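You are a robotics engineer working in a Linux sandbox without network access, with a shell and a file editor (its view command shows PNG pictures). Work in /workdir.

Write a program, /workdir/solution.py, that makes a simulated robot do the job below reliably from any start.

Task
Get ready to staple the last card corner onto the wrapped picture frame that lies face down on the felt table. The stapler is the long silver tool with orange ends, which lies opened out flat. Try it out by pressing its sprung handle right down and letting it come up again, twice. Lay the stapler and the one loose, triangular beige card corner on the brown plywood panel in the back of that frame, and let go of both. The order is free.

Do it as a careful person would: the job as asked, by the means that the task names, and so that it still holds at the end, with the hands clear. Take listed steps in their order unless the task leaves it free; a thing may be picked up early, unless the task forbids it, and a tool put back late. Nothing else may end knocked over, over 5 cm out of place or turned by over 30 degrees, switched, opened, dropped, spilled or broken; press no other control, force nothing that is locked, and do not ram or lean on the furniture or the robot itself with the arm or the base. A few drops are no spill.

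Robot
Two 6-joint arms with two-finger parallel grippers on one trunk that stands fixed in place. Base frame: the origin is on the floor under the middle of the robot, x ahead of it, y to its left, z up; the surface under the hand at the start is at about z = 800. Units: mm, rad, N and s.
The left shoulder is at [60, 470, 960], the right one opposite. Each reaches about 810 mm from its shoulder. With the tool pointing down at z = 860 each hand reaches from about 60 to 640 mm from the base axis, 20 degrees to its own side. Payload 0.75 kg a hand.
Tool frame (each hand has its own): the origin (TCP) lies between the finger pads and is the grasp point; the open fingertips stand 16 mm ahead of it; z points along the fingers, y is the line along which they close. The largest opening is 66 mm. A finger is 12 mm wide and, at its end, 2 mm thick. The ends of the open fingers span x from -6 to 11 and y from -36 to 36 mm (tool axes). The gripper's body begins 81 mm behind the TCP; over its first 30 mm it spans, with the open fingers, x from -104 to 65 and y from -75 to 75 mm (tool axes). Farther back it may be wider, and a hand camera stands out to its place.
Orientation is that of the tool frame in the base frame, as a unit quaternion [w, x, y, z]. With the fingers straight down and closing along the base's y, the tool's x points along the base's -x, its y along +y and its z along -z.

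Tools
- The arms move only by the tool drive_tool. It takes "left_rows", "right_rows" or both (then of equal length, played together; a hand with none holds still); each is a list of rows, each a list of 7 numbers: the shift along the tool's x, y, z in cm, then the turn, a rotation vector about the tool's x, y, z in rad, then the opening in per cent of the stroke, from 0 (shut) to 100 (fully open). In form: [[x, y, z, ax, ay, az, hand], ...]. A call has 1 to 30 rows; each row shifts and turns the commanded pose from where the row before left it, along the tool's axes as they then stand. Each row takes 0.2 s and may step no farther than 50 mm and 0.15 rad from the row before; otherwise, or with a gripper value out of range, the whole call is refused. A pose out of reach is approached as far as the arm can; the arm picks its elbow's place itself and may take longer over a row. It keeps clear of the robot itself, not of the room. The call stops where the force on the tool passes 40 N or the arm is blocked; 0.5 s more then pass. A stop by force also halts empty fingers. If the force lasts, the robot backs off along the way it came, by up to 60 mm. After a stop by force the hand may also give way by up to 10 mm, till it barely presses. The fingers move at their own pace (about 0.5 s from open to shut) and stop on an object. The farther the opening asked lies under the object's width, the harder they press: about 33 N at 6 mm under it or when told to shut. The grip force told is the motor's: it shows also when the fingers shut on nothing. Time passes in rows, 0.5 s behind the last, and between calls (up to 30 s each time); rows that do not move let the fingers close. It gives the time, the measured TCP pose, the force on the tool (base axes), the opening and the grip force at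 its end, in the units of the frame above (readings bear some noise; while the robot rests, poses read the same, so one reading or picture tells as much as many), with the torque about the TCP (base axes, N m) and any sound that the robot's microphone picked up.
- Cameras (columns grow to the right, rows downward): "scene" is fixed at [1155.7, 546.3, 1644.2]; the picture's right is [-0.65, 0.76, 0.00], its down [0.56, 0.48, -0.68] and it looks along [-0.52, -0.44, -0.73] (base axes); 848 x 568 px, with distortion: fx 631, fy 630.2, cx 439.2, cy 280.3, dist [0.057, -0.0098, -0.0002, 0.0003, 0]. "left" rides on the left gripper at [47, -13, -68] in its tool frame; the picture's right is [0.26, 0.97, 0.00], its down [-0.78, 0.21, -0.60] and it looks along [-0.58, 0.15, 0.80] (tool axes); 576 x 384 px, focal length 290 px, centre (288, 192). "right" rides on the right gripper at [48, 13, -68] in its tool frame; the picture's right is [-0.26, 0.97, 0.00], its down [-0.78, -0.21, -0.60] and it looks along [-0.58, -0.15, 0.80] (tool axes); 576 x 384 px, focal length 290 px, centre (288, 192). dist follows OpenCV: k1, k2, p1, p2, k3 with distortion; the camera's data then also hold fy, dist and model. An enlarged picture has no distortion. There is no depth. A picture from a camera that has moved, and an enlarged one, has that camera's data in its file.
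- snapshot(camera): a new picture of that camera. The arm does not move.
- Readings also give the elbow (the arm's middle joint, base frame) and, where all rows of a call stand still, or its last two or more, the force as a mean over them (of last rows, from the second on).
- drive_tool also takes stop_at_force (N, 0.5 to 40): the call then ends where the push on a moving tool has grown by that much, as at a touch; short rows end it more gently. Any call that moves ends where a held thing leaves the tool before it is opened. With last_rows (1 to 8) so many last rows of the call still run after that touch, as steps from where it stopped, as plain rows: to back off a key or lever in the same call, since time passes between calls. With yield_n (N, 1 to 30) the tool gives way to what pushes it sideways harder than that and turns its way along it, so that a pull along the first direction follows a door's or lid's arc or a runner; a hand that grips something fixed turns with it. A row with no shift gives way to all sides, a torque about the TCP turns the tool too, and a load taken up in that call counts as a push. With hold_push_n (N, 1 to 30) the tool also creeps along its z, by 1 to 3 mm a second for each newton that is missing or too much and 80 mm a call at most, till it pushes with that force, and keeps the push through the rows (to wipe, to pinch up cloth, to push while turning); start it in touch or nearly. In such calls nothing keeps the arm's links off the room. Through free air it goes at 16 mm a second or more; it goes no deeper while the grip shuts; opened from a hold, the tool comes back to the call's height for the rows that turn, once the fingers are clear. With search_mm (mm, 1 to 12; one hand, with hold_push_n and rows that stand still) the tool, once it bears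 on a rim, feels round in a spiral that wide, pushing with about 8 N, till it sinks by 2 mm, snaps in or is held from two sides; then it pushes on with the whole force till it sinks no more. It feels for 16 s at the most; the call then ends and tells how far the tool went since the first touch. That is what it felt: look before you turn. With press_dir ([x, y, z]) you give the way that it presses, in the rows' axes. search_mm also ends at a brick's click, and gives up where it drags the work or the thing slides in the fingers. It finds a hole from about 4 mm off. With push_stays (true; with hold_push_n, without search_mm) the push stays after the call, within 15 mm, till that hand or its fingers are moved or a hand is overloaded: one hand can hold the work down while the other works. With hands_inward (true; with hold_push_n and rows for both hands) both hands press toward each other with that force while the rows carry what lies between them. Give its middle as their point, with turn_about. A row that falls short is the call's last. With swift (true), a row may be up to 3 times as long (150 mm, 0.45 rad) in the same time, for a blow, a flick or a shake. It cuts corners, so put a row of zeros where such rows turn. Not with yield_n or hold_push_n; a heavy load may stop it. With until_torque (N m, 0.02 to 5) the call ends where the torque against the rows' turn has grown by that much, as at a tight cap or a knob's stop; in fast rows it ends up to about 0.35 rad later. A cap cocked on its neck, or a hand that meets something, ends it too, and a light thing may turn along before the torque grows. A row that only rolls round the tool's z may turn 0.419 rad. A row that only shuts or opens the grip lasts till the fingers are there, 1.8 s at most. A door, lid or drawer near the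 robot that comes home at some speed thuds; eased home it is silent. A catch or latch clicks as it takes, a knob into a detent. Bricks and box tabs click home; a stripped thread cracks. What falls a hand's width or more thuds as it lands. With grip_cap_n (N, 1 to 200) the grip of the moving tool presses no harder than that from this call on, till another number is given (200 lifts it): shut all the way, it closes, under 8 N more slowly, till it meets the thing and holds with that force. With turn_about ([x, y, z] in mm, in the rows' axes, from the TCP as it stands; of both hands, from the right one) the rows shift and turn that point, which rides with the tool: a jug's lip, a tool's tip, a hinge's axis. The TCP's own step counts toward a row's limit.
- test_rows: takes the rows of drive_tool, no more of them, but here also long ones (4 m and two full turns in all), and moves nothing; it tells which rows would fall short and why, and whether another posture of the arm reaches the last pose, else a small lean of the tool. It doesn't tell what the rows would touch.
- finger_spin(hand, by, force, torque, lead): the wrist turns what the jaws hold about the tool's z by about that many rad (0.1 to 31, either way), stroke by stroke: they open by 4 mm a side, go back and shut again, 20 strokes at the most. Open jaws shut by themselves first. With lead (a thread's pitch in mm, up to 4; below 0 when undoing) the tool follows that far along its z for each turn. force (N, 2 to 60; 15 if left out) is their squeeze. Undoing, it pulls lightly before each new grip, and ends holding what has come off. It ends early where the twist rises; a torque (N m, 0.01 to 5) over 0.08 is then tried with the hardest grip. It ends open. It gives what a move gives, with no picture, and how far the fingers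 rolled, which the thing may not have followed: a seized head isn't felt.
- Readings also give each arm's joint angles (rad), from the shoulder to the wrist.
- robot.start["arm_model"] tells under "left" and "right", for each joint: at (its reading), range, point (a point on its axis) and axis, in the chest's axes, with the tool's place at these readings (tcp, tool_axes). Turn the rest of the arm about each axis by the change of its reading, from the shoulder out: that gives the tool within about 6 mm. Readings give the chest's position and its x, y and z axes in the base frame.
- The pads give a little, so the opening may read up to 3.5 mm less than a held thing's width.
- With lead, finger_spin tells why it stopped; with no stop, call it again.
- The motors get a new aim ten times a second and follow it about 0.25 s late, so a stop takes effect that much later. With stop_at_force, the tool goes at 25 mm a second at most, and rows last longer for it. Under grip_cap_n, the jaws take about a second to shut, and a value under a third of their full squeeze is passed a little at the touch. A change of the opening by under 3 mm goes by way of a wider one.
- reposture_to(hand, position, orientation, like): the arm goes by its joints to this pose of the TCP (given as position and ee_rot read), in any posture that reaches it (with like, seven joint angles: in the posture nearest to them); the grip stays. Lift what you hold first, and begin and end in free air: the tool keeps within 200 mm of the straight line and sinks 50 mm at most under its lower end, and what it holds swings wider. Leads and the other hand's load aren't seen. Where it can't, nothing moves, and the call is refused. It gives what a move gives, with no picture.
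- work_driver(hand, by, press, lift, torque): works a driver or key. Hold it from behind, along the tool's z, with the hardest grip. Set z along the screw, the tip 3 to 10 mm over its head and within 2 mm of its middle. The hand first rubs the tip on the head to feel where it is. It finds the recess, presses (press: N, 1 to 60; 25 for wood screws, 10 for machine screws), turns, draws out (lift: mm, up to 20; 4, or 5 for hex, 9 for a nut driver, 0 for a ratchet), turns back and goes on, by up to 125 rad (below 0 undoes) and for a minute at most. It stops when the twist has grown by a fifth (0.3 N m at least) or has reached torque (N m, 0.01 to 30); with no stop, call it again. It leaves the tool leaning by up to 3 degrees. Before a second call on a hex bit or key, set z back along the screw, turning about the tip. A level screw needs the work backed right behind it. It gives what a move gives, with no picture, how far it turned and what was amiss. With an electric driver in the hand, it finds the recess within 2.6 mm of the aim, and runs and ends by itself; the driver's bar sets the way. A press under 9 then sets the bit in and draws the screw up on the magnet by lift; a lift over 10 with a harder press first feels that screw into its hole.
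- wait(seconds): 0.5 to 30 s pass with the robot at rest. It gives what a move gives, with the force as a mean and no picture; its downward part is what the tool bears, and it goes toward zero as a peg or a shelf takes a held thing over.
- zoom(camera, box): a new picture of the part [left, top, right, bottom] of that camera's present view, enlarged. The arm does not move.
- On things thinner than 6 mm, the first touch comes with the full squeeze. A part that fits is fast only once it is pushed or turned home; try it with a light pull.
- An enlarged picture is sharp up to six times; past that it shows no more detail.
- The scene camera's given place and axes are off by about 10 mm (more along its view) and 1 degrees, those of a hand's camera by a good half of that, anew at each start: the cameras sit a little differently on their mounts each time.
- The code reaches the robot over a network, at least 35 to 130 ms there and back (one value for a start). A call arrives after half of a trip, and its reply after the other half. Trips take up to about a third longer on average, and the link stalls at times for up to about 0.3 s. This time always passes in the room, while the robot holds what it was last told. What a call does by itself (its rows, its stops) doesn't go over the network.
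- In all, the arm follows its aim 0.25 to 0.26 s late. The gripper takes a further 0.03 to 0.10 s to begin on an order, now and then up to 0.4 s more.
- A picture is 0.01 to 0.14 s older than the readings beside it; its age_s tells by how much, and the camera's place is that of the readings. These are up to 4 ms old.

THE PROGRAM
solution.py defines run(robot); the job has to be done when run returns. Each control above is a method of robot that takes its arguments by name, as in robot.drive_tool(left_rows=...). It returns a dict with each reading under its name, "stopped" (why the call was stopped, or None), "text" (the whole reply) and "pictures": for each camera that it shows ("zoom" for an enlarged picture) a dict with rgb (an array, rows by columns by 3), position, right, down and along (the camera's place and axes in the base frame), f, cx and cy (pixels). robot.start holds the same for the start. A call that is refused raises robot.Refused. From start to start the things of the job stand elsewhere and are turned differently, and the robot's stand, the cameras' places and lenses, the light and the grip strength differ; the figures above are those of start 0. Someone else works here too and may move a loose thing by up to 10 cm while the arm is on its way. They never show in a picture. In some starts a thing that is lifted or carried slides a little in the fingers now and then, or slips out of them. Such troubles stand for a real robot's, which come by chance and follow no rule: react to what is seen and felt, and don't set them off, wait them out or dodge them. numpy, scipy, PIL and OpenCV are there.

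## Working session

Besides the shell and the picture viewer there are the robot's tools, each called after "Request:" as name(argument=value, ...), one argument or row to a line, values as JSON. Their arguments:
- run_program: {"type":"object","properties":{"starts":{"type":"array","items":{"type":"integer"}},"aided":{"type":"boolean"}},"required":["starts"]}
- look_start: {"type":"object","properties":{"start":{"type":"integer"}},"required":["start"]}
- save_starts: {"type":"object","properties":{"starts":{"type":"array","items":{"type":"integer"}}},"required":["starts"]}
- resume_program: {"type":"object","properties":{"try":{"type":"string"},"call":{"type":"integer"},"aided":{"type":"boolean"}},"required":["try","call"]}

Start 0 reads:
time: 0.0
left_position: [410.7, 290.3, 1055.7]
left_ee_rot: [-0.004, 0.0, 1.0, 0.003]
left_ft_force: [-0.1, 1.0, -0.5]
left_moment: [0.0, -0.04, -0.02]
left_grip_width: 66.0
left_gripper_force: 0.1
left_joint angles: [0.473, 0.124, 0.0, 1.429, 0.0, 1.599, 0.471]
left_elbow: [146.0, 426.0, 1249.9]
right_position: [283.1, -61.8, 1053.8]
right_ee_rot: [-0.002, 0.0, 1.0, -0.006]
right_ft_force: [0.2, 0.1, -0.2]
right_moment: [0.05, -0.01, 0.04]
right_grip_width: 66.0
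right_gripper_force: 0.0
right_joint angles: [1.072, 0.394, 0.0, 1.044, -0.002, 1.716, 1.07]
right_elbow: [142.1, -320.9, 1214.0]
chest position: [0.0, -0.2, 960.2]
chest axes: [[1.0, -0.0002, 0.0], [0.0002, 1.0, 0.0], [0.0, 0.0, 1.0]]
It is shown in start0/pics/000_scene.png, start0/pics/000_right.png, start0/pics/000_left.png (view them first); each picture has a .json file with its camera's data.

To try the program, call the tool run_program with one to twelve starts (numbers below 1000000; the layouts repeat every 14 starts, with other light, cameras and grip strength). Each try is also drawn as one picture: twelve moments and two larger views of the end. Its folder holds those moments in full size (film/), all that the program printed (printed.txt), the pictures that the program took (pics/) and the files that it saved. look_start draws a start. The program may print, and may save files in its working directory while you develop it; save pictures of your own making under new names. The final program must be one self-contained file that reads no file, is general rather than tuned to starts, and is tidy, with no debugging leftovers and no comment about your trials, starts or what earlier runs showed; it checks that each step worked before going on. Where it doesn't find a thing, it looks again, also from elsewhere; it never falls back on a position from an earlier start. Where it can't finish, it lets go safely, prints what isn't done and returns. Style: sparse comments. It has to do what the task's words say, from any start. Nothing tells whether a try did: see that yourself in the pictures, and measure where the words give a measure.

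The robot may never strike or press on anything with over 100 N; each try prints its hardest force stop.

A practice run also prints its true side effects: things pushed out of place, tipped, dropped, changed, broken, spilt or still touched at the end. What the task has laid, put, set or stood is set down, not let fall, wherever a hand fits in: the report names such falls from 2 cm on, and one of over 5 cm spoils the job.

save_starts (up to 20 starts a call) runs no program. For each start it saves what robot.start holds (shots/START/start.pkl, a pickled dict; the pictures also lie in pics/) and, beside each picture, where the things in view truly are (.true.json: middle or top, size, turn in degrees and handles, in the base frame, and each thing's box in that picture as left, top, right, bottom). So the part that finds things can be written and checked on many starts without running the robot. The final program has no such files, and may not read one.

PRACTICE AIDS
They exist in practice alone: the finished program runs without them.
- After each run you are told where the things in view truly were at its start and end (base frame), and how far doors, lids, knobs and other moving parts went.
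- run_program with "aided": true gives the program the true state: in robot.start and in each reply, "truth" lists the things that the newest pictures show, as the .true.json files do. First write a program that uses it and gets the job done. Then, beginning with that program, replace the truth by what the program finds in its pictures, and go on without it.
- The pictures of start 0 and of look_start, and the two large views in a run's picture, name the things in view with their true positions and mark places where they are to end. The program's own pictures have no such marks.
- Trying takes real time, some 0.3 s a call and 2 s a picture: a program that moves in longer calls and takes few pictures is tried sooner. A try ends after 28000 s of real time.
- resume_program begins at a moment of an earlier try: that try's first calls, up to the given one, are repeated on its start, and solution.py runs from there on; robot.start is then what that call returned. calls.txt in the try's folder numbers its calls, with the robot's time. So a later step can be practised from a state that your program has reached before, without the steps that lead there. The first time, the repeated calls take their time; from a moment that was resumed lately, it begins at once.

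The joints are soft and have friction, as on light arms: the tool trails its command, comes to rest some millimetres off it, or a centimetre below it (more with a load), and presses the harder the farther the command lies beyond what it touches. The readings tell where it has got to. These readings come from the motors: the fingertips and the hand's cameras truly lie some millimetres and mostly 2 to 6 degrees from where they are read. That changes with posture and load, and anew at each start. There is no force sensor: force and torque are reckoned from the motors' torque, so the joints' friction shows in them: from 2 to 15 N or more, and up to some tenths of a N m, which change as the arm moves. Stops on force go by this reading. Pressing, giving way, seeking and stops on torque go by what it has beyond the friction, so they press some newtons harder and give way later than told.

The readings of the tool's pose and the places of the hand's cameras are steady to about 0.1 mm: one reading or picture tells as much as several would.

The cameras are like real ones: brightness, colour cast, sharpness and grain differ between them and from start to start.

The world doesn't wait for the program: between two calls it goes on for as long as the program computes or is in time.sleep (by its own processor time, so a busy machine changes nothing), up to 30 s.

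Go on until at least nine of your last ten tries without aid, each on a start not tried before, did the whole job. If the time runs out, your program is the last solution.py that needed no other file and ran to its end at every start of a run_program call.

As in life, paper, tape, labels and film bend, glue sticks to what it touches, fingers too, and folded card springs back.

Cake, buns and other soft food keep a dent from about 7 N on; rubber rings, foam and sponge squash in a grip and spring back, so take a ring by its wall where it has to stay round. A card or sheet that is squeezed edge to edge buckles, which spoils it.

```bash
cd /workdir; ls -laR . | head -50; for f in start0/pics/*.json; do echo $f; cat $f; echo; done; nproc; free -g; python3 -c "import cv2, scipy, numpy; print(cv2.__version__, scipy.__version__, numpy.__version__)"
```

```text
.:
total 16
drwxr-xr-x  4 agent agent 4096 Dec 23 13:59 .
drwxr-xr-x 22 root  root  4096 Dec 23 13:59 ..
drwxr-xr-x  2 agent agent 4096 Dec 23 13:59 pics
drwxr-xr-x  3 agent agent 4096 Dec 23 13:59 start0

./pics:
total 8
drwxr-xr-x 2 agent agent 4096 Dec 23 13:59 .
drwxr-xr-x 4 agent agent 4096 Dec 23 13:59 ..

./start0:
total 12
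drwxr-xr-x 3 agent agent 4096 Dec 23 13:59 .
drwxr-xr-x 4 agent agent 4096 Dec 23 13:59 ..
drwxr-xr-x 2 agent agent 4096 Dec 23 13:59 pics

./start0/pics:
total 1300
drwxr-xr-x 2 agent agent   4096 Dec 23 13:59 .
drwxr-xr-x 3 agent agent   4096 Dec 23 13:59 ..
-rw-r--r-- 1 agent agent    195 Jan  1  1970 000_left.json
-rw-r--r-- 1 agent agent 324619 Jan  1  1970 000_left.png
-rw-r--r-- 1 agent agent    198 Jan  1  1970 000_right.json
-rw-r--r-- 1 agent agent 289051 Jan  1  1970 000_right.png
-rw-r--r-- 1 agent agent    275 Jan  1  1970 000_scene.json
-rw-r--r-- 1 agent agent 692192 Jan  1  1970 000_scene.png
start0/pics/000_left.json
{"position": [364.1, 276.9, 1123.8], "right": [-0.2539, 0.9672, 0.0066], "down": [0.7807, 0.2008, 0.5918], "along": [0.5711, 0.1555, -0.806], "f": 289.6, "cx": 288.0, "cy": 192.0, "age_s": 0.117}
start0/pics/000_right.json
{"position": [235.5, -48.0, 1123.1], "right": [0.2578, 0.9661, -0.0118], "down": [0.7775, -0.2001, 0.5961], "along": [0.5736, -0.1628, -0.8028], "f": 289.6, "cx": 288.0, "cy": 192.0, "age_s": 0.122}
start0/pics/000_scene.json
{"position": [1155.7, 546.3, 1644.2], "right": [-0.6493, 0.7606, 0.0], "down": [0.5581, 0.4764, -0.6794], "along": [-0.5167, -0.4411, -0.7338], "f": 631.0, "cx": 439.2, "cy": 280.3, "fy": 630.2, "dist": [0.057, -0.0098, -0.0002, 0.0003, 0], "model": "radial", "age_s": 0.107}
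2
               total        used        free      shared  buff/cache   available
Mem:               3           0           3           0           0           3
Swap:              0           0           0
4.12.0 1.16.1 2.3.5
```

View /workdir/start0/pics/000_scene.png

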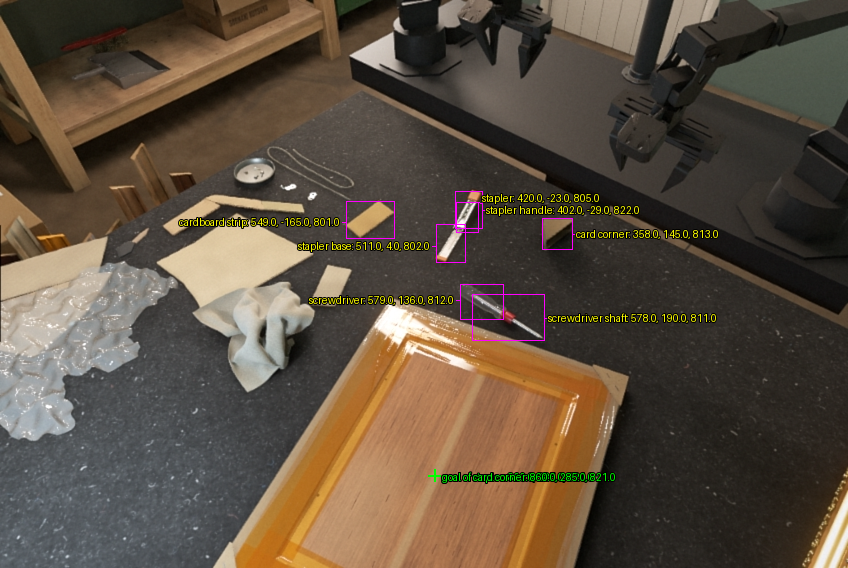

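View /workdir/start0/pics/000_right.png

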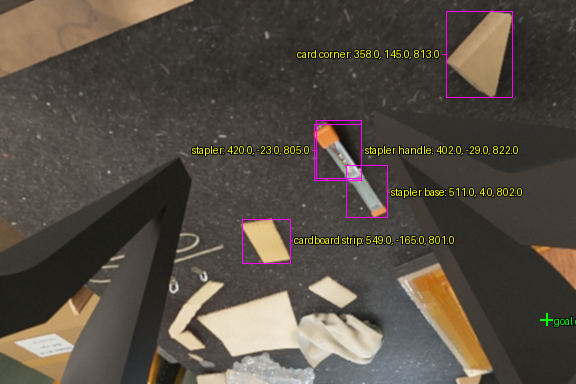

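View /workdir/start0/pics/000_left.png

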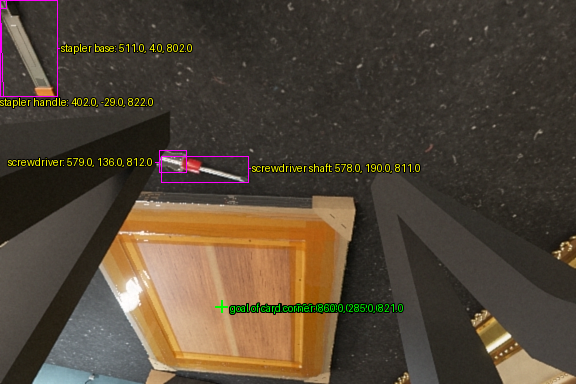

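Request:
save_starts(
  starts=[0,1,2,3,4,5,6,7,8,9,10,11,12,13,14,15,16,17,18,19],
)

```text
shots/0: start.pkl, pics/000_scene.true.json, pics/000_right.true.json, pics/000_left.true.json
shots/1: start.pkl, pics/000_scene.true.json, pics/000_right.true.json, pics/000_left.true.json
shots/2: start.pkl, pics/000_scene.true.json, pics/000_right.true.json, pics/000_left.true.json
shots/3: start.pkl, pics/000_scene.true.json, pics/000_right.true.json, pics/000_left.true.json
shots/4: start.pkl, pics/000_scene.true.json, pics/000_right.true.json, pics/000_left.true.json
shots/5: start.pkl, pics/000_scene.true.json, pics/000_right.true.json, pics/000_left.true.json
shots/6: start.pkl, pics/000_scene.true.json, pics/000_right.true.json, pics/000_left.true.json
shots/7: start.pkl, pics/000_scene.true.json, pics/000_right.true.json, pics/000_left.true.json
shots/8: start.pkl, pics/000_scene.true.json, pics/000_right.true.json, pics/000_left.true.json
shots/9: start.pkl, pics/000_scene.true.json, pics/000_right.true.json, pics/000_left.true.json
shots/10: start.pkl, pics/000_scene.true.json, pics/000_right.true.json, pics/000_left.true.json
shots/11: start.pkl, pics/000_scene.true.json, pics/000_right.true.json, pics/000_left.true.json
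shots/12: start.pkl, pics/000_scene.true.json, pics/000_right.true.json, pics/000_left.true.json
shots/13: start.pkl, pics/000_scene.true.json, pics/000_right.true.json, pics/000_left.true.json
shots/14: start.pkl, pics/000_scene.true.json, pics/000_right.true.json, pics/000_left.true.json
shots/15: start.pkl, pics/000_scene.true.json, pics/000_right.true.json, pics/000_left.true.json
shots/16: start.pkl, pics/000_scene.true.json, pics/000_right.true.json, pics/000_left.true.json
shots/17: start.pkl, pics/000_scene.true.json, pics/000_right.true.json, pics/000_left.true.json
shots/18: start.pkl, pics/000_scene.true.json, pics/000_right.true.json, pics/000_left.true.json
shots/19: start.pkl, pics/000_scene.true.json, pics/000_right.true.json, pics/000_left.true.json
```

```bash
cd /workdir; ls -R shots/0; cat shots/0/pics/000_scene.true.json; echo; python3 -c "
import pickle
d=pickle.load(open('shots/0/start.pkl','rb'))
for k,v in d.items():
    if k=='pictures':
        for c,p in v.items(): print(c,{kk:(vv if kk!='rgb' else vv.shape) for kk,vv in p.items()})
    else: print(k,':',v)
"
```

```text
shots/0:
pics
start.pkl

shots/0/pics:
000_left.json
000_left.png
000_left.true.json
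000_right.json
000_right.png
000_right.true.json
000_scene.json
000_scene.png
000_scene.true.json
{"time_s": 0.0, "things": [{"name": "stapler handle", "centre": [402.0, -29.0, 822.0], "handles": [[387.0, -34.0, 829.0]], "moves": "turns", "axis": [0.29, -0.96, 0.0], "pivot": [457.0, -12.0, 808.0], "now": -0.0, "shut_open": [0.0, 8.0], "box": [455, 191, 482, 228]}, {"name": "stapler", "centre": [420.0, -23.0, 805.0], "size": [86.0, 12.0, 10.0], "yaw": -163.0, "tilt": 0, "foot_top_z": [800.0, 810.0], "box": [456, 202, 478, 232]}, {"name": "frame back", "top": [860.0, 285.0, 821.0], "size": [240.0, 340.0], "yaw": -73.0}, {"name": "card corner", "centre": [358.0, 145.0, 813.0], "size": [54.0, 54.0, 27.0], "yaw": 39.0, "tilt": 0, "foot_top_z": [800.0, 827.0], "box": [542, 218, 572, 249]}, {"name": "screwdriver shaft", "centre": [578.0, 190.0, 811.0], "size": [16.0, 16.0, 148.0], "yaw": 3.0, "tilt": 91, "foot_top_z": [800.0, 822.0], "box": [472, 294, 544, 340]}, {"name": "screwdriver", "centre": [579.0, 136.0, 812.0], "size": [24.0, 24.0, 88.0], "yaw": 3.0, "tilt": 91, "foot_top_z": [795.0, 828.0], "box": [460, 284, 503, 319]}, {"name": "stapler base", "centre": [511.0, 4.0, 802.0], "moves": "turns", "axis": [-0.29, 0.96, 0.0], "pivot": [457.0, -12.0, 800.0], "now": 0.0, "shut_open": [170.0, 0.0], "box": [436, 224, 465, 262]}, {"name": "cardboard strip", "centre": [549.0, -165.0, 801.0], "size": [46.0, 98.0, 3.0], "yaw": -90.0, "tilt": 0, "foot_top_z": [800.0, 803.0], "box": [346, 201, 394, 238]}]}
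stopped : None
text : time: 0.0
left_position: [410.7, 290.3, 1055.7]
left_ee_rot: [-0.004, 0.0, 1.0, 0.003]
left_ft_force: [-0.1, 1.0, -0.5]
left_moment: [0.0, -0.04, -0.02]
left_grip_width: 66.0
left_gripper_force: 0.1
left_joint angles: [0.473, 0.124, 0.0, 1.429, 0.0, 1.599, 0.471]
left_elbow: [146.0, 426.0, 1249.9]
right_position: [283.1, -61.8, 1053.8]
right_ee_rot: [-0.002, 0.0, 1.0, -0.006]
right_ft_force: [0.2, 0.1, -0.2]
right_moment: [0.05, -0.01, 0.04]
right_grip_width: 66.0
right_gripper_force: 0.0
right_joint angles: [1.072, 0.394, 0.0, 1.044, -0.002, 1.716, 1.07]
right_elbow: [142.1, -320.9, 1214.0]
chest position: [0.0, -0.2, 960.2]
chest axes: [[1.0, -0.0002, 0.0], [0.0002, 1.0, 0.0], [0.0, 0.0, 1.0]]
time : 0.0
left_position : [410.7, 290.3, 1055.7]
left_ee_rot : [-0.004, 0.0, 1.0, 0.003]
left_ft_force : [-0.1, 1.0, -0.5]
left_moment : [0.0, -0.04, -0.02]
left_grip_width : 66.0
left_gripper_force : 0.1
left_joint angles : [0.473, 0.124, 0.0, 1.429, 0.0, 1.599, 0.471]
left_elbow : [146.0, 426.0, 1249.9]
right_position : [283.1, -61.8, 1053.8]
right_ee_rot : [-0.002, 0.0, 1.0, -0.006]
right_ft_force : [0.2, 0.1, -0.2]
right_moment : [0.05, -0.01, 0.04]
right_grip_width : 66.0
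right_gripper_force : 0.0
right_joint angles : [1.072, 0.394, 0.0, 1.044, -0.002, 1.716, 1.07]
right_elbow : [142.1, -320.9, 1214.0]
chest position : [0.0, -0.2, 960.2]
chest axes : [[1.0, -0.0002, 0.0], [0.0002, 1.0, 0.0], [0.0, 0.0, 1.0]]
scene {'position': array([1155.7,  546.3, 1644.2]), 'right': array([-0.6493,  0.7606,  0.    ]), 'down': array([ 0.5581,  0.4764, -0.6794]), 'along': array([-0.5167, -0.4411, -0.7338]), 'f': 631.0, 'cx': 439.2, 'cy': 280.3, 'fy': 630.2, 'dist': array([ 0.057 , -0.0098, -0.0002,  0.0003,  0.    ]), 'model': 'radial', 'age_s': 0.107, 'rgb': (568, 848, 3)}
right {'position': array([ 235.5,  -48. , 1123.1]), 'right': array([ 0.2578,  0.9661, -0.0118]), 'down': array([ 0.7775, -0.2001,  0.5961]), 'along': array([ 0.5736, -0.1628, -0.8028]), 'f': 289.6, 'cx': 288.0, 'cy': 192.0, 'age_s': 0.122, 'rgb': (384, 576, 3)}
left {'position': array([ 364.1,  276.9, 1123.8]), 'right': array([-0.2539,  0.9672,  0.0066]), 'down': array([0.7807, 0.2008, 0.5918]), 'along': array([ 0.5711,  0.1555, -0.806 ]), 'f': 289.6, 'cx': 288.0, 'cy': 192.0, 'age_s': 0.117, 'rgb': (384, 576, 3)}
arm_model : {'left': {'at': [0.47316, 0.12357, 0.0, 1.42977, 0.00017, 1.59837, 0.47159], 'range': [[-3.05433, 3.05433], [-1.81514, 1.22173], [0.0, 0.0], [0.03491, 3.10669], [-3.05433, 3.05433], [-1.8326, 2.19911], [-3.05433, 3.05433]], 'point': [[60.0, 470.0, -48.1], [60.0, 470.0, 0.0], [60.0, 470.0, 0.0], [145.5, 426.2, 290.4], [323.5, 335.1, 293.9], [412.5, 289.6, 295.6], [411.6, 290.0, 190.9]], 'axis': [[0.0, 0.0, -1.0], [0.4556, 0.8902, 0.0], [0.0, 0.0, 0.0], [0.4556, 0.8902, 0.0], [-0.89, 0.4556, -0.0174], [0.4556, 0.8902, -0.0002], [0.0091, -0.0045, 0.9999]], 'slides': [False, False, False, False, False, False, False], 'tcp': [410.8, 290.5, 95.9], 'tool_axes': [[-1.0, 0.0006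, 0.0083], [0.0007, 1.0, 0.0044], [-0.0083, 0.0045, -1.0]]}, 'right': {'at': [1.07111, 0.39479, 0.0, 1.04423, -0.00105, 1.71514, 1.07058], 'range': [[-3.05433, 3.05433], [-1.81514, 1.22173], [0.0, 0.0], [0.03491, 3.10669], [-3.05433, 3.05433], [-1.8326, 2.19911], [-3.05433, 3.05433]], 'point': [[60.0, -470.0, -48.0], [60.0, -470.0, 0.0], [60.0, -470.0, 0.0], [141.6, -320.5, 254.0], [236.6, -146.5, 280.3], [284.1, -59.4, 293.5], [283.6, -60.7, 188.7]], 'axis': [[0.0, 0.0, 1.0], [-0.8777, 0.4791, 0.0], [0.0, 0.0, 0.0], [-0.8777, 0.4791, 0.0], [0.475, 0.8701, 0.1314], [-0.8777, 0.4793, -0.0011], [-0.0051, -0.0116, -0.9999]], 'slides': [False, False, False, False, False, False, False], 'tcp': [283.2, -61.8, 93.7], 'tool_axes': [[-1.0, 0.0005, 0.0043], [0.0004, 0.9999, -0.0116], [-0.0043, -0.0116, -0.9999]]}}
```

```bash
cd /workdir; mkdir -p tmp; python3 -c "
import pickle, json, numpy as np, cv2
for s in range(20):
    d=pickle.load(open(f'shots/{s}/start.pkl','rb'))
    t=json.load(open(f'shots/{s}/pics/000_scene.true.json'))
    print(s, d['left_position'], d['right_position'], d['pictures']['scene']['position'], d.get('chest position'))
    things = t if isinstance(t,list) else t.get('things',t)
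    for x in things: print('    ',{k:v for k,v in x.items() if k!='box'})
for g in range(0,18,6):
    ims=[pickle.load(open(f'shots/{s}/start.pkl','rb'))['pictures']['scene']['rgb'] for s in range(g,g+6)]
    m=np.vstack([np.hstack(ims[i:i+2]) for i in (0,2,4)])
    cv2.imwrite(f'tmp/m{g}.png',m[:,:,::-1])
" | head -120
```

```text
0 [410.7, 290.3, 1055.7] [283.1, -61.8, 1053.8] [1155.7  546.3 1644.2] [0.0, -0.2, 960.2]
     {'name': 'stapler handle', 'centre': [402.0, -29.0, 822.0], 'handles': [[387.0, -34.0, 829.0]], 'moves': 'turns', 'axis': [0.29, -0.96, 0.0], 'pivot': [457.0, -12.0, 808.0], 'now': -0.0, 'shut_open': [0.0, 8.0]}
     {'name': 'stapler', 'centre': [420.0, -23.0, 805.0], 'size': [86.0, 12.0, 10.0], 'yaw': -163.0, 'tilt': 0, 'foot_top_z': [800.0, 810.0]}
     {'name': 'frame back', 'top': [860.0, 285.0, 821.0], 'size': [240.0, 340.0], 'yaw': -73.0}
     {'name': 'card corner', 'centre': [358.0, 145.0, 813.0], 'size': [54.0, 54.0, 27.0], 'yaw': 39.0, 'tilt': 0, 'foot_top_z': [800.0, 827.0]}
     {'name': 'screwdriver shaft', 'centre': [578.0, 190.0, 811.0], 'size': [16.0, 16.0, 148.0], 'yaw': 3.0, 'tilt': 91, 'foot_top_z': [800.0, 822.0]}
     {'name': 'screwdriver', 'centre': [579.0, 136.0, 812.0], 'size': [24.0, 24.0, 88.0], 'yaw': 3.0, 'tilt': 91, 'foot_top_z': [795.0, 828.0]}
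     {'name': 'stapler base', 'centre': [511.0, 4.0, 802.0], 'moves': 'turns', 'axis': [-0.29, 0.96, 0.0], 'pivot': [457.0, -12.0, 800.0], 'now': 0.0, 'shut_open': [170.0, 0.0]}
     {'name': 'cardboard strip', 'centre': [549.0, -165.0, 801.0], 'size': [46.0, 98.0, 3.0], 'yaw': -90.0, 'tilt': 0, 'foot_top_z': [800.0, 803.0]}
1 [396.8, 287.7, 1071.1] [353.3, -18.2, 982.5] [ 965.3  628.8 1766.8] [-0.0, 0.1, 960.0]
     {'name': 'stapler handle', 'centre': [374.0, 139.0, 822.0], 'handles': [[360.0, 132.0, 829.0]], 'moves': 'turns', 'axis': [0.44, -0.9, 0.0], 'pivot': [426.0, 165.0, 808.0], 'now': -0.0, 'shut_open': [0.0, 8.0]}
     {'name': 'stapler', 'centre': [391.0, 148.0, 805.0], 'size': [86.0, 12.0, 10.0], 'yaw': -154.0, 'tilt': 0, 'foot_top_z': [800.0, 810.0]}
     {'name': 'frame back', 'top': [860.0, 285.0, 821.0], 'size': [240.0, 340.0], 'yaw': -73.0}
     {'name': 'card corner', 'centre': [327.0, -37.0, 813.0], 'size': [54.0, 54.0, 27.0], 'yaw': 121.0, 'tilt': 0, 'foot_top_z': [800.0, 827.0]}
     {'name': 'stapler base', 'centre': [477.0, 190.0, 802.0], 'moves': 'turns', 'axis': [-0.44, 0.9, 0.0], 'pivot': [426.0, 165.0, 800.0], 'now': 0.0, 'shut_open': [170.0, 0.0]}
     {'name': 'cardboard strip', 'centre': [549.0, -165.0, 801.0], 'size': [46.0, 98.0, 3.0], 'yaw': -90.0, 'tilt': 0, 'foot_top_z': [800.0, 803.0]}
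     {'name': 'screwdriver', 'centre': [579.0, 136.0, 812.0], 'size': [24.0, 24.0, 88.0], 'yaw': 3.0, 'tilt': 91, 'foot_top_z': [795.0, 828.0]}
     {'name': 'screwdriver shaft', 'centre': [578.0, 190.0, 811.0], 'size': [16.0, 16.0, 148.0], 'yaw': 3.0, 'tilt': 91, 'foot_top_z': [800.0, 822.0]}
     {'name': 'picture hanger', 'centre': [580.0, -299.0, 807.0], 'size': [33.0, 17.0, 16.0], 'yaw': 30.0, 'tilt': 2, 'foot_top_z': [798.0, 815.0]}
     {'name': 'cardboard strip', 'centre': [720.0, -93.0, 801.0], 'size': [80.0, 103.0, 3.0], 'yaw': -90.0, 'tilt': 0, 'foot_top_z': [800.0, 803.0]}
     {'name': 'hanging cord', 'centre': [522.0, -367.0, 802.0], 'corners': [[539.0, -485.0, 802.0], [535.0, -235.0, 802.0], [496.0, -265.0, 802.0], [524.0, -490.0, 802.0]], 'top_z': 802.0}
2 [388.8, 288.5, 1009.6] [340.5, -95.7, 984.5] [1208.2  -74.4 1612.5] [0.0, 0.2, 960.0]
     {'name': 'stapler handle', 'centre': [446.0, 52.0, 822.0], 'handles': [[445.0, 37.0, 829.0]], 'moves': 'turns', 'axis': [1.0, -0.06, 0.0], 'pivot': [449.0, 110.0, 808.0], 'now': -0.0, 'shut_open': [0.0, 8.0]}
     {'name': 'stapler', 'centre': [447.0, 71.0, 805.0], 'size': [86.0, 12.0, 10.0], 'yaw': -93.0, 'tilt': 0, 'foot_top_z': [800.0, 810.0]}
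     {'name': 'frame back', 'top': [860.0, 285.0, 821.0], 'size': [240.0, 340.0], 'yaw': -73.0}
     {'name': 'card corner', 'centre': [380.0, 96.0, 813.0], 'size': [54.0, 54.0, 27.0], 'yaw': 172.0, 'tilt': 0, 'foot_top_z': [800.0, 827.0]}
     {'name': 'stapler base', 'centre': [452.0, 166.0, 802.0], 'moves': 'turns', 'axis': [-1.0, 0.06, 0.0], 'pivot': [449.0, 110.0, 800.0], 'now': 0.0, 'shut_open': [170.0, 0.0]}
     {'name': 'cardboard strip', 'centre': [549.0, -165.0, 801.0], 'size': [46.0, 98.0, 3.0], 'yaw': -90.0, 'tilt': 0, 'foot_top_z': [800.0, 803.0]}
     {'name': 'screwdriver shaft', 'centre': [578.0, 191.0, 811.0], 'size': [16.0, 16.0, 148.0], 'yaw': 3.0, 'tilt': 91, 'foot_top_z': [800.0, 822.0]}
     {'name': 'screwdriver', 'centre': [579.0, 136.0, 812.0], 'size': [24.0, 24.0, 88.0], 'yaw': 3.0, 'tilt': 91, 'foot_top_z': [795.0, 828.0]}
     {'name': 'picture hanger', 'centre': [580.0, -299.0, 807.0], 'size': [33.0, 17.0, 16.0], 'yaw': 30.0, 'tilt': 2, 'foot_top_z': [798.0, 815.0]}
     {'name': 'hanging cord', 'centre': [522.0, -367.0, 802.0], 'corners': [[540.0, -485.0, 802.0], [535.0, -235.0, 802.0], [496.0, -265.0, 802.0], [524.0, -490.0, 802.0]], 'top_z': 802.0}
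     {'name': 'picture hanger', 'centre': [591.0, -357.0, 807.0], 'size': [33.0, 17.0, 16.0], 'yaw': -15.0, 'tilt': 2, 'foot_top_z': [798.0, 815.0]}
     {'name': 'cardboard strip', 'centre': [720.0, -93.0, 801.0], 'size': [80.0, 103.0, 3.0], 'yaw': -90.0, 'tilt': 0, 'foot_top_z': [800.0, 803.0]}
3 [292.3, 200.6, 1105.6] [351.2, -40.6, 983.5] [1168.4  -97.2 1685.5] [-0.1, -0.1, 960.0]
     {'name': 'stapler handle', 'centre': [408.0, 92.0, 822.0], 'handles': [[396.0, 103.0, 829.0]], 'moves': 'turns', 'axis': [-0.69, -0.73, 0.0], 'pivot': [450.0, 53.0, 808.0], 'now': -0.0, 'shut_open': [0.0, 8.0]}
     {'name': 'stapler', 'centre': [422.0, 80.0, 805.0], 'size': [86.0, 12.0, 10.0], 'yaw': 137.0, 'tilt': 0, 'foot_top_z': [800.0, 810.0]}
     {'name': 'frame back', 'top': [860.0, 285.0, 821.0], 'size': [240.0, 340.0], 'yaw': -73.0}
     {'name': 'card corner', 'centre': [312.0, 29.0, 813.0], 'size': [54.0, 54.0, 27.0], 'yaw': 170.0, 'tilt': 0, 'foot_top_z': [800.0, 827.0]}
     {'name': 'stapler base', 'centre': [491.0, 14.0, 802.0], 'moves': 'turns', 'axis': [0.69, 0.73, 0.0], 'pivot': [450.0, 53.0, 800.0], 'now': 0.0, 'shut_open': [170.0, 0.0]}
     {'name': 'cardboard strip', 'centre': [549.0, -165.0, 801.0], 'size': [46.0, 98.0, 3.0], 'yaw': -90.0, 'tilt': 0, 'foot_top_z': [800.0, 803.0]}
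     {'name': 'screwdriver', 'centre': [579.0, 136.0, 812.0], 'size': [24.0, 24.0, 88.0], 'yaw': 3.0, 'tilt': 91, 'foot_top_z': [795.0, 828.0]}
     {'name': 'screwdriver shaft', 'centre': [578.0, 190.0, 811.0], 'size': [16.0, 16.0, 148.0], 'yaw': 3.0, 'tilt': 91, 'foot_top_z': [800.0, 822.0]}
     {'name': 'picture hanger', 'centre': [580.0, -299.0, 807.0], 'size': [33.0, 17.0, 16.0], 'yaw': 30.0, 'tilt': 2, 'foot_top_z': [798.0, 815.0]}
     {'name': 'hanging cord', 'centre': [522.0, -367.0, 802.0], 'corners': [[539.0, -485.0, 802.0], [535.0, -235.0, 802.0], [496.0, -265.0, 802.0], [524.0, -490.0, 802.0]], 'top_z': 802.0}
     {'name': 'cardboard strip', 'centre': [720.0, -93.0, 801.0], 'size': [80.0, 103.0, 3.0], 'yaw': -90.0, 'tilt': 0, 'foot_top_z': [800.0, 803.0]}
     {'name': 'picture hanger', 'centre': [591.0, -357.0, 807.0], 'size': [33.0, 17.0, 16.0], 'yaw': -15.0, 'tilt': 2, 'foot_top_z': [798.0, 815.0]}
4 [321.9, 148.2, 1024.4] [280.8, -73.0, 1067.0] [ 875.4 -589.5 1517.2] [0.1, 0.2, 959.8]
     {'name': 'stapler handle', 'centre': [401.0, -45.0, 822.0], 'handles': [[385.0, -48.0, 829.0]], 'moves': 'turns', 'axis': [0.2, -0.98, 0.0], 'pivot': [457.0, -33.0, 808.0], 'now': -0.0, 'shut_open': [0.0, 8.0]}
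     {'name': 'stapler', 'centre': [419.0, -41.0, 805.0], 'size': [86.0, 12.0, 10.0], 'yaw': -168.0, 'tilt': 0, 'foot_top_z': [800.0, 810.0]}
     {'name': 'frame back', 'top': [860.0, 285.0, 821.0], 'size': [240.0, 340.0], 'yaw': -73.0}
     {'name': 'card corner', 'centre': [267.0, -26.0, 813.0], 'size': [54.0, 54.0, 27.0], 'yaw': -177.0, 'tilt': 0, 'foot_top_z': [800.0, 827.0]}
     {'name': 'screwdriver', 'centre': [579.0, 136.0, 812.0], 'size': [24.0, 24.0, 88.0], 'yaw': 3.0, 'tilt': 91, 'foot_top_z': [795.0, 828.0]}
     {'name': 'screwdriver shaft', 'centre': [578.0, 190.0, 811.0], 'size': [16.0, 16.0, 148.0], 'yaw': 3.0, 'tilt': 91, 'foot_top_z': [800.0, 822.0]}
     {'name': 'stapler base', 'centre': [512.0, -22.0, 802.0], 'moves': 'turns', 'axis': [-0.2, 0.98, 0.0], 'pivot': [457.0, -33.0, 800.0], 'now': 0.0, 'shut_open': [170.0, 0.0]}
     {'name': 'cardboard strip', 'centre': [549.0, -165.0, 801.0], 'size': [46.0, 98.0, 3.0], 'yaw': -90.0, 'tilt': 0, 'foot_top_z': [800.0, 803.0]}
5 [395.5, 386.4, 1097.6] [349.2, -53.7, 1013.6] [1057.6  573.2 1708.4] [0.0, -0.1, 959.9]
     {'name': 'stapler handle', 'centre': [382.0, 24.0, 822.0], 'handles': [[381.0, 8.0, 829.0]], 'moves': 'turns', 'axis': [1.0, -0.04, 0.0], 'pivot': [384.0, 82.0, 808.0], 'now': -0.0, 'shut_open': [0.0, 8.0]}
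     {'name': 'stapler', 'centre': [382.0, 43.0, 805.0], 'size': [86.0, 12.0, 10.0], 'yaw': -92.0, 'tilt': 0, 'foot_top_z': [800.0, 810.0]}
     {'name': 'frame back', 'top': [860.0, 335.0, 821.0], 'size': [240.0, 340.0], 'yaw': -73.0}
     {'name': 'card corner', 'centre': [297.0, 186.0, 813.0], 'size': [54.0, 54.0, 27.0], 'yaw': -44.0, 'tilt': 0, 'foot_top_z': [800.0, 827.0]}
     {'name': 'stapler base', 'centre': [386.0, 139.0, 802.0], 'moves': 'turns', 'axis': [-1.0, 0.04, 0.0], 'pivot': [384.0, 82.0, 800.0], 'now': 0.0, 'shut_open': [170.0, 0.0]}
     {'name': 'cardboard strip', 'centre': [549.0, -115.0, 801.0], 'size': [46.0, 98.0, 3.0], 'yaw': -90.0, 'tilt': 0, 'foot_top_z': [800.0, 803.0]}
     {'name': 'screwdriver shaft', 'centre': [578.0, 241.0, 811.0], 'size': [16.0, 16.0, 148.0], 'yaw': 3.0, 'tilt': 91, 'foot_top_z': [800.0, 822.0]}
     {'name': 'picture hanger', 'centre': [580.0, -249.0, 807.0], 'size': [33.0, 17.0, 16.0], 'yaw': 30.0, 'tilt': 2, 'foot_top_z': [798.0, 815.0]}
     {'name': 'screwdriver', 'centre': [579.0, 186.0, 812.0], 'size': [24.0, 24.0, 88.0], 'yaw': 3.0, 'tilt': 91, 'foot_top_z': [795.0, 828.0]}
     {'name': 'hanging cord', 'centre': [522.0, -317.0, 802.0], 'corners': [[540.0, -435.0, 802.0], [535.0, -185.0, 802.0], [496.0, -215.0, 802.0], [524.0, -440.0, 802.0]], 'top_z': 802.0}
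     {'name': 'picture hanger', 'centre': [591.0, -307.0, 807.0], 'size': [33.0, 17.0, 16.0], 'yaw': -15.0, 'tilt': 2, 'foot_top_z': [798.0, 815.0]}
     {'name': 'cardboard strip', 'centre': [720.0, -43.0, 801.0], 'size': [80.0, 103.0, 3.0], 'yaw': -90.0, 'tilt': 0, 'foot_top_z': [800.0, 803.0]}
6 [447.6, 344.8, 1008.6] [351.1, -47.2, 1016.9] [1103.9 -306.5 1606. ] [0.2, 0.1, 959.9]
     {'name': 'stapler handle', 'centre': [503.0, -53.0, 822.0], 'handles': [[517.0, -60.0, 829.0]], 'moves': 'turns', 'axis': [0.44, 0.9, 0.0], 'pivot': [451.0, -27.0, 808.0], 'now': -0.0, 'shut_open': [0.0, 8.0]}
     {'name': 'stapler', 'centre': [486.0, -44.0, 805.0], 'size': [86.0, 12.0, 10.0], 'yaw': -26.0, 'tilt': 0, 'foot_top_z': [800.0, 810.0]}
     {'name': 'frame back', 'top': [860.0, 285.0, 821.0], 'size': [240.0, 340.0], 'yaw': -73.0}
     {'name': 'card corner', 'centre': [269.0, 199.0, 813.0], 'size': [54.0, 54.0, 27.0], 'yaw': 1.0, 'tilt': 0, 'foot_top_z': [800.0, 827.0]}
     {'name': 'stapler base', 'centre': [400.0, -2.0, 802.0], 'moves': 'turns', 'axis': [-0.44, -0.9, 0.0], 'pivot': [451.0, -27.0, 800.0], 'now': 0.0, 'shut_open': [170.0, 0.0]}
     {'name': 'screwdriver shaft', 'centre': [578.0, 190.0, 811.0], 'size': [16.0, 16.0, 148.0], 'yaw': 3.0, 'tilt': 91, 'foot_top_z': [800.0, 822.0]}
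     {'name': 'cardboard strip', 'centre': [549.0, -165.0, 801.0], 'size': [46.0, 98.0, 3.0], 'yaw': -90.0, 'tilt': 0, 'foot_top_z': [800.0, 803.0]}
     {'name': 'screwdriver', 'centre': [579.0, 136.0, 812.0], 'size': [24.0, 24.0, 88.0], 'yaw': 3.0, 'tilt': 91, 'foot_top_z': [795.0, 828.0]}
     {'name': 'picture hanger', 'centre': [580.0, -299.0, 807.0], 'size': [33.0, 17.0, 16.0], 'yaw': 30.0, 'tilt': 2, 'foot_top_z': [798.0, 815.0]}
     {'name': 'hanging cord', 'centre': [522.0, -367.0, 802.0], 'corners': [[539.0, -485.0, 802.0], [535.0, -235.0, 802.0], [496.0, -265.0, 802.0], [524.0, -490.0, 802.0]], 'top_z': 802.0}
     {'name': 'cardboard strip', 'centre': [720.0, -93.0, 801.0], 'size': [80.0, 103.0, 3.0], 'yaw': -90.0, 'tilt': 0, 'foot_top_z': [800.0, 803.0]}
     {'name': 'picture hanger', 'centre': [591.0, -357.0, 807.0], 'size': [33.0, 17.0, 16.0], 'yaw': -15.0, 'tilt': 2, 'foot_top_z': [798.0, 815.0]}
7 [315.8, 160.7, 1039.2] [341.7, -91.3, 983.2] [ 197.3 -552.9 1522.2] [0.1, -0.1, 959.9]
     {'name': 'stapler handle', 'centre': [481.0, -29.0, 822.0], 'handles': [[494.0, -37.0, 829.0]], 'moves': 'turns', 'axis': [0.53, 0.85, 0.0], 'pivot': [432.0, 2.0, 808.0], 'now': -0.0, 'shut_open': [0.0, 8.0]}
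     {'name': 'stapler', 'centre': [465.0, -19.0, 805.0], 'size': [86.0, 12.0, 10.0], 'yaw': -32.0, 'tilt': 0, 'foot_top_z': [800.0, 810.0]}
     {'name': 'frame back', 'top': [860.0, 285.0, 821.0], 'size': [240.0, 340.0], 'yaw': -73.0}
     {'name': 'card corner', 'centre': [339.0, -34.0, 813.0], 'size': [54.0, 54.0, 27.0], 'yaw': -44.0, 'tilt': 0, 'foot_top_z': [800.0, 827.0]}
     {'name': 'stapler base', 'centre': [384.0, 32.0, 802.0], 'moves': 'turns', 'axis': [-0.53, -0.85, 0.0], 'pivot': [432.0, 2.0, 800.0], 'now': 0.0, 'shut_open': [170.0, 0.0]}
     {'name': 'cardboard strip', 'centre': [549.0, -165.0, 801.0], 'size': [46.0, 98.0, 3.0], 'yaw': -90.0, 'tilt': 0, 'foot_top_z': [800.0, 803.0]}
     {'name': 'screwdriver', 'centre': [579.0, 136.0, 812.0], 'size': [24.0, 24.0, 88.0], 'yaw': 3.0, 'tilt': 91, 'foot_top_z': [795.0, 828.0]}
     {'name': 'screwdriver shaft', 'centre': [578.0, 191.0, 811.0], 'size': [16.0, 16.0, 148.0], 'yaw': 3.0, 'tilt': 91, 'foot_top_z': [800.0, 822.0]}
     {'name': 'picture hanger', 'centre': [580.0, -299.0, 807.0], 'size': [33.0, 17.0, 16.0], 'yaw': 30.0, 'tilt': 2, 'foot_top_z': [798.0, 815.0]}
     {'name': 'hanging cord', 'centre': [522.0, -367.0, 802.0], 'corners': [[540.0, -485.0, 802.0], [535.0, -235.0, 802.0], [496.0, -265.0, 802.0], [524.0, -490.0, 802.0]], 'top_z': 802.0}
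     {'name': 'cardboard strip', 'centre': [720.0, -93.0, 801.0], 'size': [80.0, 103.0, 3.0], 'yaw': -90.0, 'tilt': 0, 'foot_top_z': [800.0, 803.0]}
8 [394.2, 307.3, 1047.1] [347.3, -66.2, 982.7] [1191.4  -63.8 1701.6] [0.1, -0.1, 959.9]
     {'name': 'stapler handle', 'centre': [436.0, 73.0, 822.0], 'handles': [[429.0, 59.0, 829.0]], 'moves': 'turns', 'axis': [0.89, -0.45, 0.0], 'pivot': [462.0, 125.0, 808.0], 'now': -0.0, 'shut_open': [0.0, 8.0]}
     {'name': 'stapler', 'centre': [445.0, 90.0, 805.0], 'size': [86.0, 12.0, 10.0], 'yaw': -117.0, 'tilt': 0, 'foot_top_z': [800.0, 810.0]}
     {'name': 'frame back', 'top': [860.0, 285.0, 821.0], 'size': [240.0, 340.0], 'yaw': -73.0}
     {'name': 'card corner', 'centre': [353.0, -35.0, 813.0], 'size': [54.0, 54.0, 27.0], 'yaw': -120.0, 'tilt': 0, 'foot_top_z': [800.0, 827.0]}
     {'name': 'cardboard strip', 'centre': [549.0, -165.0, 801.0], 'size': [46.0, 98.0, 3.0], 'yaw': -90.0, 'tilt': 0, 'foot_top_z': [800.0, 803.0]}
     {'name': 'stapler base', 'centre': [487.0, 176.0, 802.0], 'moves': 'turns', 'axis': [-0.89, 0.45, 0.0], 'pivot': [462.0, 125.0, 800.0], 'now': 0.0, 'shut_open': [170.0, 0.0]}
     {'name': 'screwdriver shaft', 'centre': [578.0, 190.0, 811.0], 'size': [16.0, 16.0, 148.0], 'yaw': 3.0, 'tilt': 91, 'foot_top_z': [800.0, 822.0]}
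     {'name': 'screwdriver', 'centre': [579.0, 136.0, 812.0], 'size': [24.0, 24.0, 88.0], 'yaw': 3.0, 'tilt': 91, 'foot_top_z': [795.0, 828.0]}
     {'name': 'picture hanger', 'centre': [580.0, -299.0, 807.0], 'size': [33.0, 17.0, 16.0], 'yaw': 30.0, 'tilt': 2, 'foot_top_z': [798.0, 815.0]}
     {'name': 'hanging cord', 'centre': [522.0, -367.0, 802.0], 'corners': [[539.0, -485.0, 802.0], [535.0, -235.0, 802.0], [496.0, -265.0, 802.0], [524.0, -490.0, 802.0]], 'top_z': 802.0}
     {'name': 'cardboard strip', 'centre': [720.0, -93.0, 801.0], 'size': [80.0, 103.0, 3.0], 'yaw': -90.0, 'tilt': 0, 'foot_top_z': [800.0, 803.0]}
     {'name': 'picture hanger', 'centre': [591.0, -357.0, 807.0], 'size': [33.0, 17.0, 16.0], 'yaw': -15.0, 'tilt': 2, 'foot_top_z': [798.0, 815.0]}
9 [347.2, 233.5, 1065.1] [343.5, -85.9, 1023.8] [1133.9  -25.7 1737.9] [-0.0, -0.1, 960.1]
     {'name': 'stapler handle', 'centre': [454.0, 118.0, 822.0], 'handles': [[462.0, 132.0, 829.0]], 'moves': 'turns', 'axis': [-0.87, 0.49, 0.0], 'pivot': [426.0, 68.0, 808.0], 'now': -0.0, 'shut_open': [0.0, 8.0]}
     {'name': 'stapler', 'centre': [445.0, 102.0, 805.0], 'size': [86.0, 12.0, 10.0], 'yaw': 61.0, 'tilt': 0, 'foot_top_z': [800.0, 810.0]}
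     {'name': 'frame back', 'top': [860.0, 285.0, 821.0], 'size': [240.0, 340.0], 'yaw': -73.0}
     {'name': 'card corner', 'centre': [320.0, 47.0, 813.0], 'size': [54.0, 54.0, 27.0], 'yaw': 45.0, 'tilt': 0, 'foot_top_z': [800.0, 827.0]}
     {'name': 'stapler base', 'centre': [398.0, 19.0, 802.0], 'moves': 'turns', 'axis': [0.87, -0.49, 0.0], 'pivot': [426.0, 68.0, 800.0], 'now': 0.0, 'shut_open': [170.0, 0.0]}
     {'name': 'cardboard strip', 'centre': [549.0, -165.0, 801.0], 'size': [46.0, 98.0, 3.0], 'yaw': -90.0, 'tilt': 0, 'foot_top_z': [800.0, 803.0]}
     {'name': 'screwdriver shaft', 'centre': [578.0, 190.0, 811.0], 'size': [16.0, 16.0, 148.0], 'yaw': 3.0, 'tilt': 91, 'foot_top_z': [800.0, 822.0]}
     {'name': 'screwdriver', 'centre': [579.0, 136.0, 812.0], 'size': [24.0, 24.0, 88.0], 'yaw': 3.0, 'tilt': 91, 'foot_top_z': [795.0, 828.0]}
     {'name': 'picture hanger', 'centre': [580.0, -299.0, 807.0], 'size': [33.0, 17.0, 16.0], 'yaw': 30.0, 'tilt': 2, 'foot_top_z': [798.0, 815.0]}
     {'name': 'hanging cord', 'centre': [522.0, -367.0, 802.0], 'corners': [[539.0, -485.0, 802.0], [535.0, -235.0, 802.0], [496.0, -265.0, 802.0], [524.0, -490.0, 802.0]], 'top_z': 802.0}
     {'name': 'picture hanger', 'centre': [591.0, -357.0, 807.0], 'size': [33.0, 17.0, 16.0], 'yaw': -15.0, 'tilt': 2, 'foot_top_z': [798.0, 815.0]}
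     {'name': 'cardboard strip', 'centre': [720.0, -93.0, 801.0], 'size': [80.0, 103.0, 3.0], 'yaw': -90.0, 'tilt': 0, 'foot_top_z': [800.0, 803.0]}Traceback (most recent call last):
  File "<string>", line 8, in <module>
    for x in things: print('    ',{k:v for k,v in x.items() if k!='box'})
                     ~~~~~^^^^^^^^^^^^^^^^^^^^^^^^^^^^^^^^^^^^^^^^^^^^^^^
BrokenPipeError: [Errno 32] Broken pipe
```

```bash
cd /workdir; python3 -c "
import pickle, json, numpy as np, cv2
for s in range(20):
    d=pickle.load(open(f'shots/{s}/start.pkl','rb'))
    t={x['name']:x for x in json.load(open(f'shots/{s}/pics/000_scene.true.json'))['things']}
    g=lambda n,k: t[n][k] if n in t else None
    print(s, 'cam',d['pictures']['scene']['position'].round(), 'piv',g('stapler handle','pivot'), g('stapler','yaw'), 'card',g('card corner','centre'),g('card corner','yaw'),g('card corner','size'),'fr',g('frame back','top'),g('frame back','yaw'))
for g in range(0,18,6):
    ims=[pickle.load(open(f'shots/{s}/start.pkl','rb'))['pictures']['scene']['rgb'] for s in range(g,g+6)]
    m=np.vstack([np.hstack(ims[i:i+2]) for i in (0,2,4)])
    cv2.imwrite(f'tmp/m{g}.png',m[:,:,::-1])
"
```

```text
0 cam [1156.  546. 1644.] piv [457.0, -12.0, 808.0] -163.0 card [358.0, 145.0, 813.0] 39.0 [54.0, 54.0, 27.0] fr [860.0, 285.0, 821.0] -73.0
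1 cam [ 965.  629. 1767.] piv [426.0, 165.0, 808.0] -154.0 card [327.0, -37.0, 813.0] 121.0 [54.0, 54.0, 27.0] fr [860.0, 285.0, 821.0] -73.0
2 cam [1208.  -74. 1612.] piv [449.0, 110.0, 808.0] -93.0 card [380.0, 96.0, 813.0] 172.0 [54.0, 54.0, 27.0] fr [860.0, 285.0, 821.0] -73.0
3 cam [1168.  -97. 1686.] piv [450.0, 53.0, 808.0] 137.0 card [312.0, 29.0, 813.0] 170.0 [54.0, 54.0, 27.0] fr [860.0, 285.0, 821.0] -73.0
4 cam [ 875. -590. 1517.] piv [457.0, -33.0, 808.0] -168.0 card [267.0, -26.0, 813.0] -177.0 [54.0, 54.0, 27.0] fr [860.0, 285.0, 821.0] -73.0
5 cam [1058.  573. 1708.] piv [384.0, 82.0, 808.0] -92.0 card [297.0, 186.0, 813.0] -44.0 [54.0, 54.0, 27.0] fr [860.0, 335.0, 821.0] -73.0
6 cam [1104. -306. 1606.] piv [451.0, -27.0, 808.0] -26.0 card [269.0, 199.0, 813.0] 1.0 [54.0, 54.0, 27.0] fr [860.0, 285.0, 821.0] -73.0
7 cam [ 197. -553. 1522.] piv [432.0, 2.0, 808.0] -32.0 card [339.0, -34.0, 813.0] -44.0 [54.0, 54.0, 27.0] fr [860.0, 285.0, 821.0] -73.0
8 cam [1191.  -64. 1702.] piv [462.0, 125.0, 808.0] -117.0 card [353.0, -35.0, 813.0] -120.0 [54.0, 54.0, 27.0] fr [860.0, 285.0, 821.0] -73.0
9 cam [1134.  -26. 1738.] piv [426.0, 68.0, 808.0] 61.0 card [320.0, 47.0, 813.0] 45.0 [54.0, 54.0, 27.0] fr [860.0, 285.0, 821.0] -73.0
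10 cam [1192.  215. 1695.] piv [467.0, 46.0, 808.0] -63.0 card [337.0, 63.0, 813.0] 115.0 [54.0, 54.0, 27.0] fr [860.0, 285.0, 821.0] -73.0
11 cam [ 912. -766. 1856.] piv [383.0, 192.0, 808.0] 49.0 card [372.0, -12.0, 813.0] -53.0 [54.0, 54.0, 27.0] fr [860.0, 285.0, 821.0] -73.0
12 cam [1162. -417. 1482.] piv [395.0, 154.0, 808.0] -120.0 card [337.0, -12.0, 813.0] 166.0 [54.0, 54.0, 27.0] fr [860.0, 285.0, 821.0] -73.0
13 cam [1082.  431. 1743.] piv [404.0, 111.0, 808.0] 176.0 card [402.0, 40.0, 813.0] 53.0 [54.0, 54.0, 27.0] fr [860.0, 285.0, 821.0] -73.0
14 cam [ 742. -512. 1606.] piv [457.0, -12.0, 808.0] -163.0 card [358.0, 145.0, 813.0] 39.0 [54.0, 54.0, 27.0] fr [860.0, 285.0, 821.0] -73.0
15 cam [1211.  179. 1740.] piv [426.0, 165.0, 808.0] -154.0 card [327.0, -37.0, 813.0] 121.0 [54.0, 54.0, 27.0] fr [860.0, 285.0, 821.0] -73.0
16 cam [1100.  460. 1704.] piv [449.0, 110.0, 808.0] -93.0 card [380.0, 96.0, 813.0] 172.0 [54.0, 54.0, 27.0] fr [860.0, 285.0, 821.0] -73.0
17 cam [ 856. -550. 1543.] piv [450.0, 53.0, 808.0] 137.0 card [312.0, 29.0, 813.0] 170.0 [54.0, 54.0, 27.0] fr [860.0, 285.0, 821.0] -73.0
18 cam [ 771. -545. 1622.] piv [457.0, -33.0, 808.0] -168.0 card [267.0, -26.0, 813.0] -177.0 [54.0, 54.0, 27.0] fr [860.0, 285.0, 821.0] -73.0
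19 cam [ 924. -269. 1710.] piv [384.0, 82.0, 808.0] -92.0 card [297.0, 186.0, 813.0] -44.0 [54.0, 54.0, 27.0] fr [860.0, 335.0, 821.0] -73.0
```

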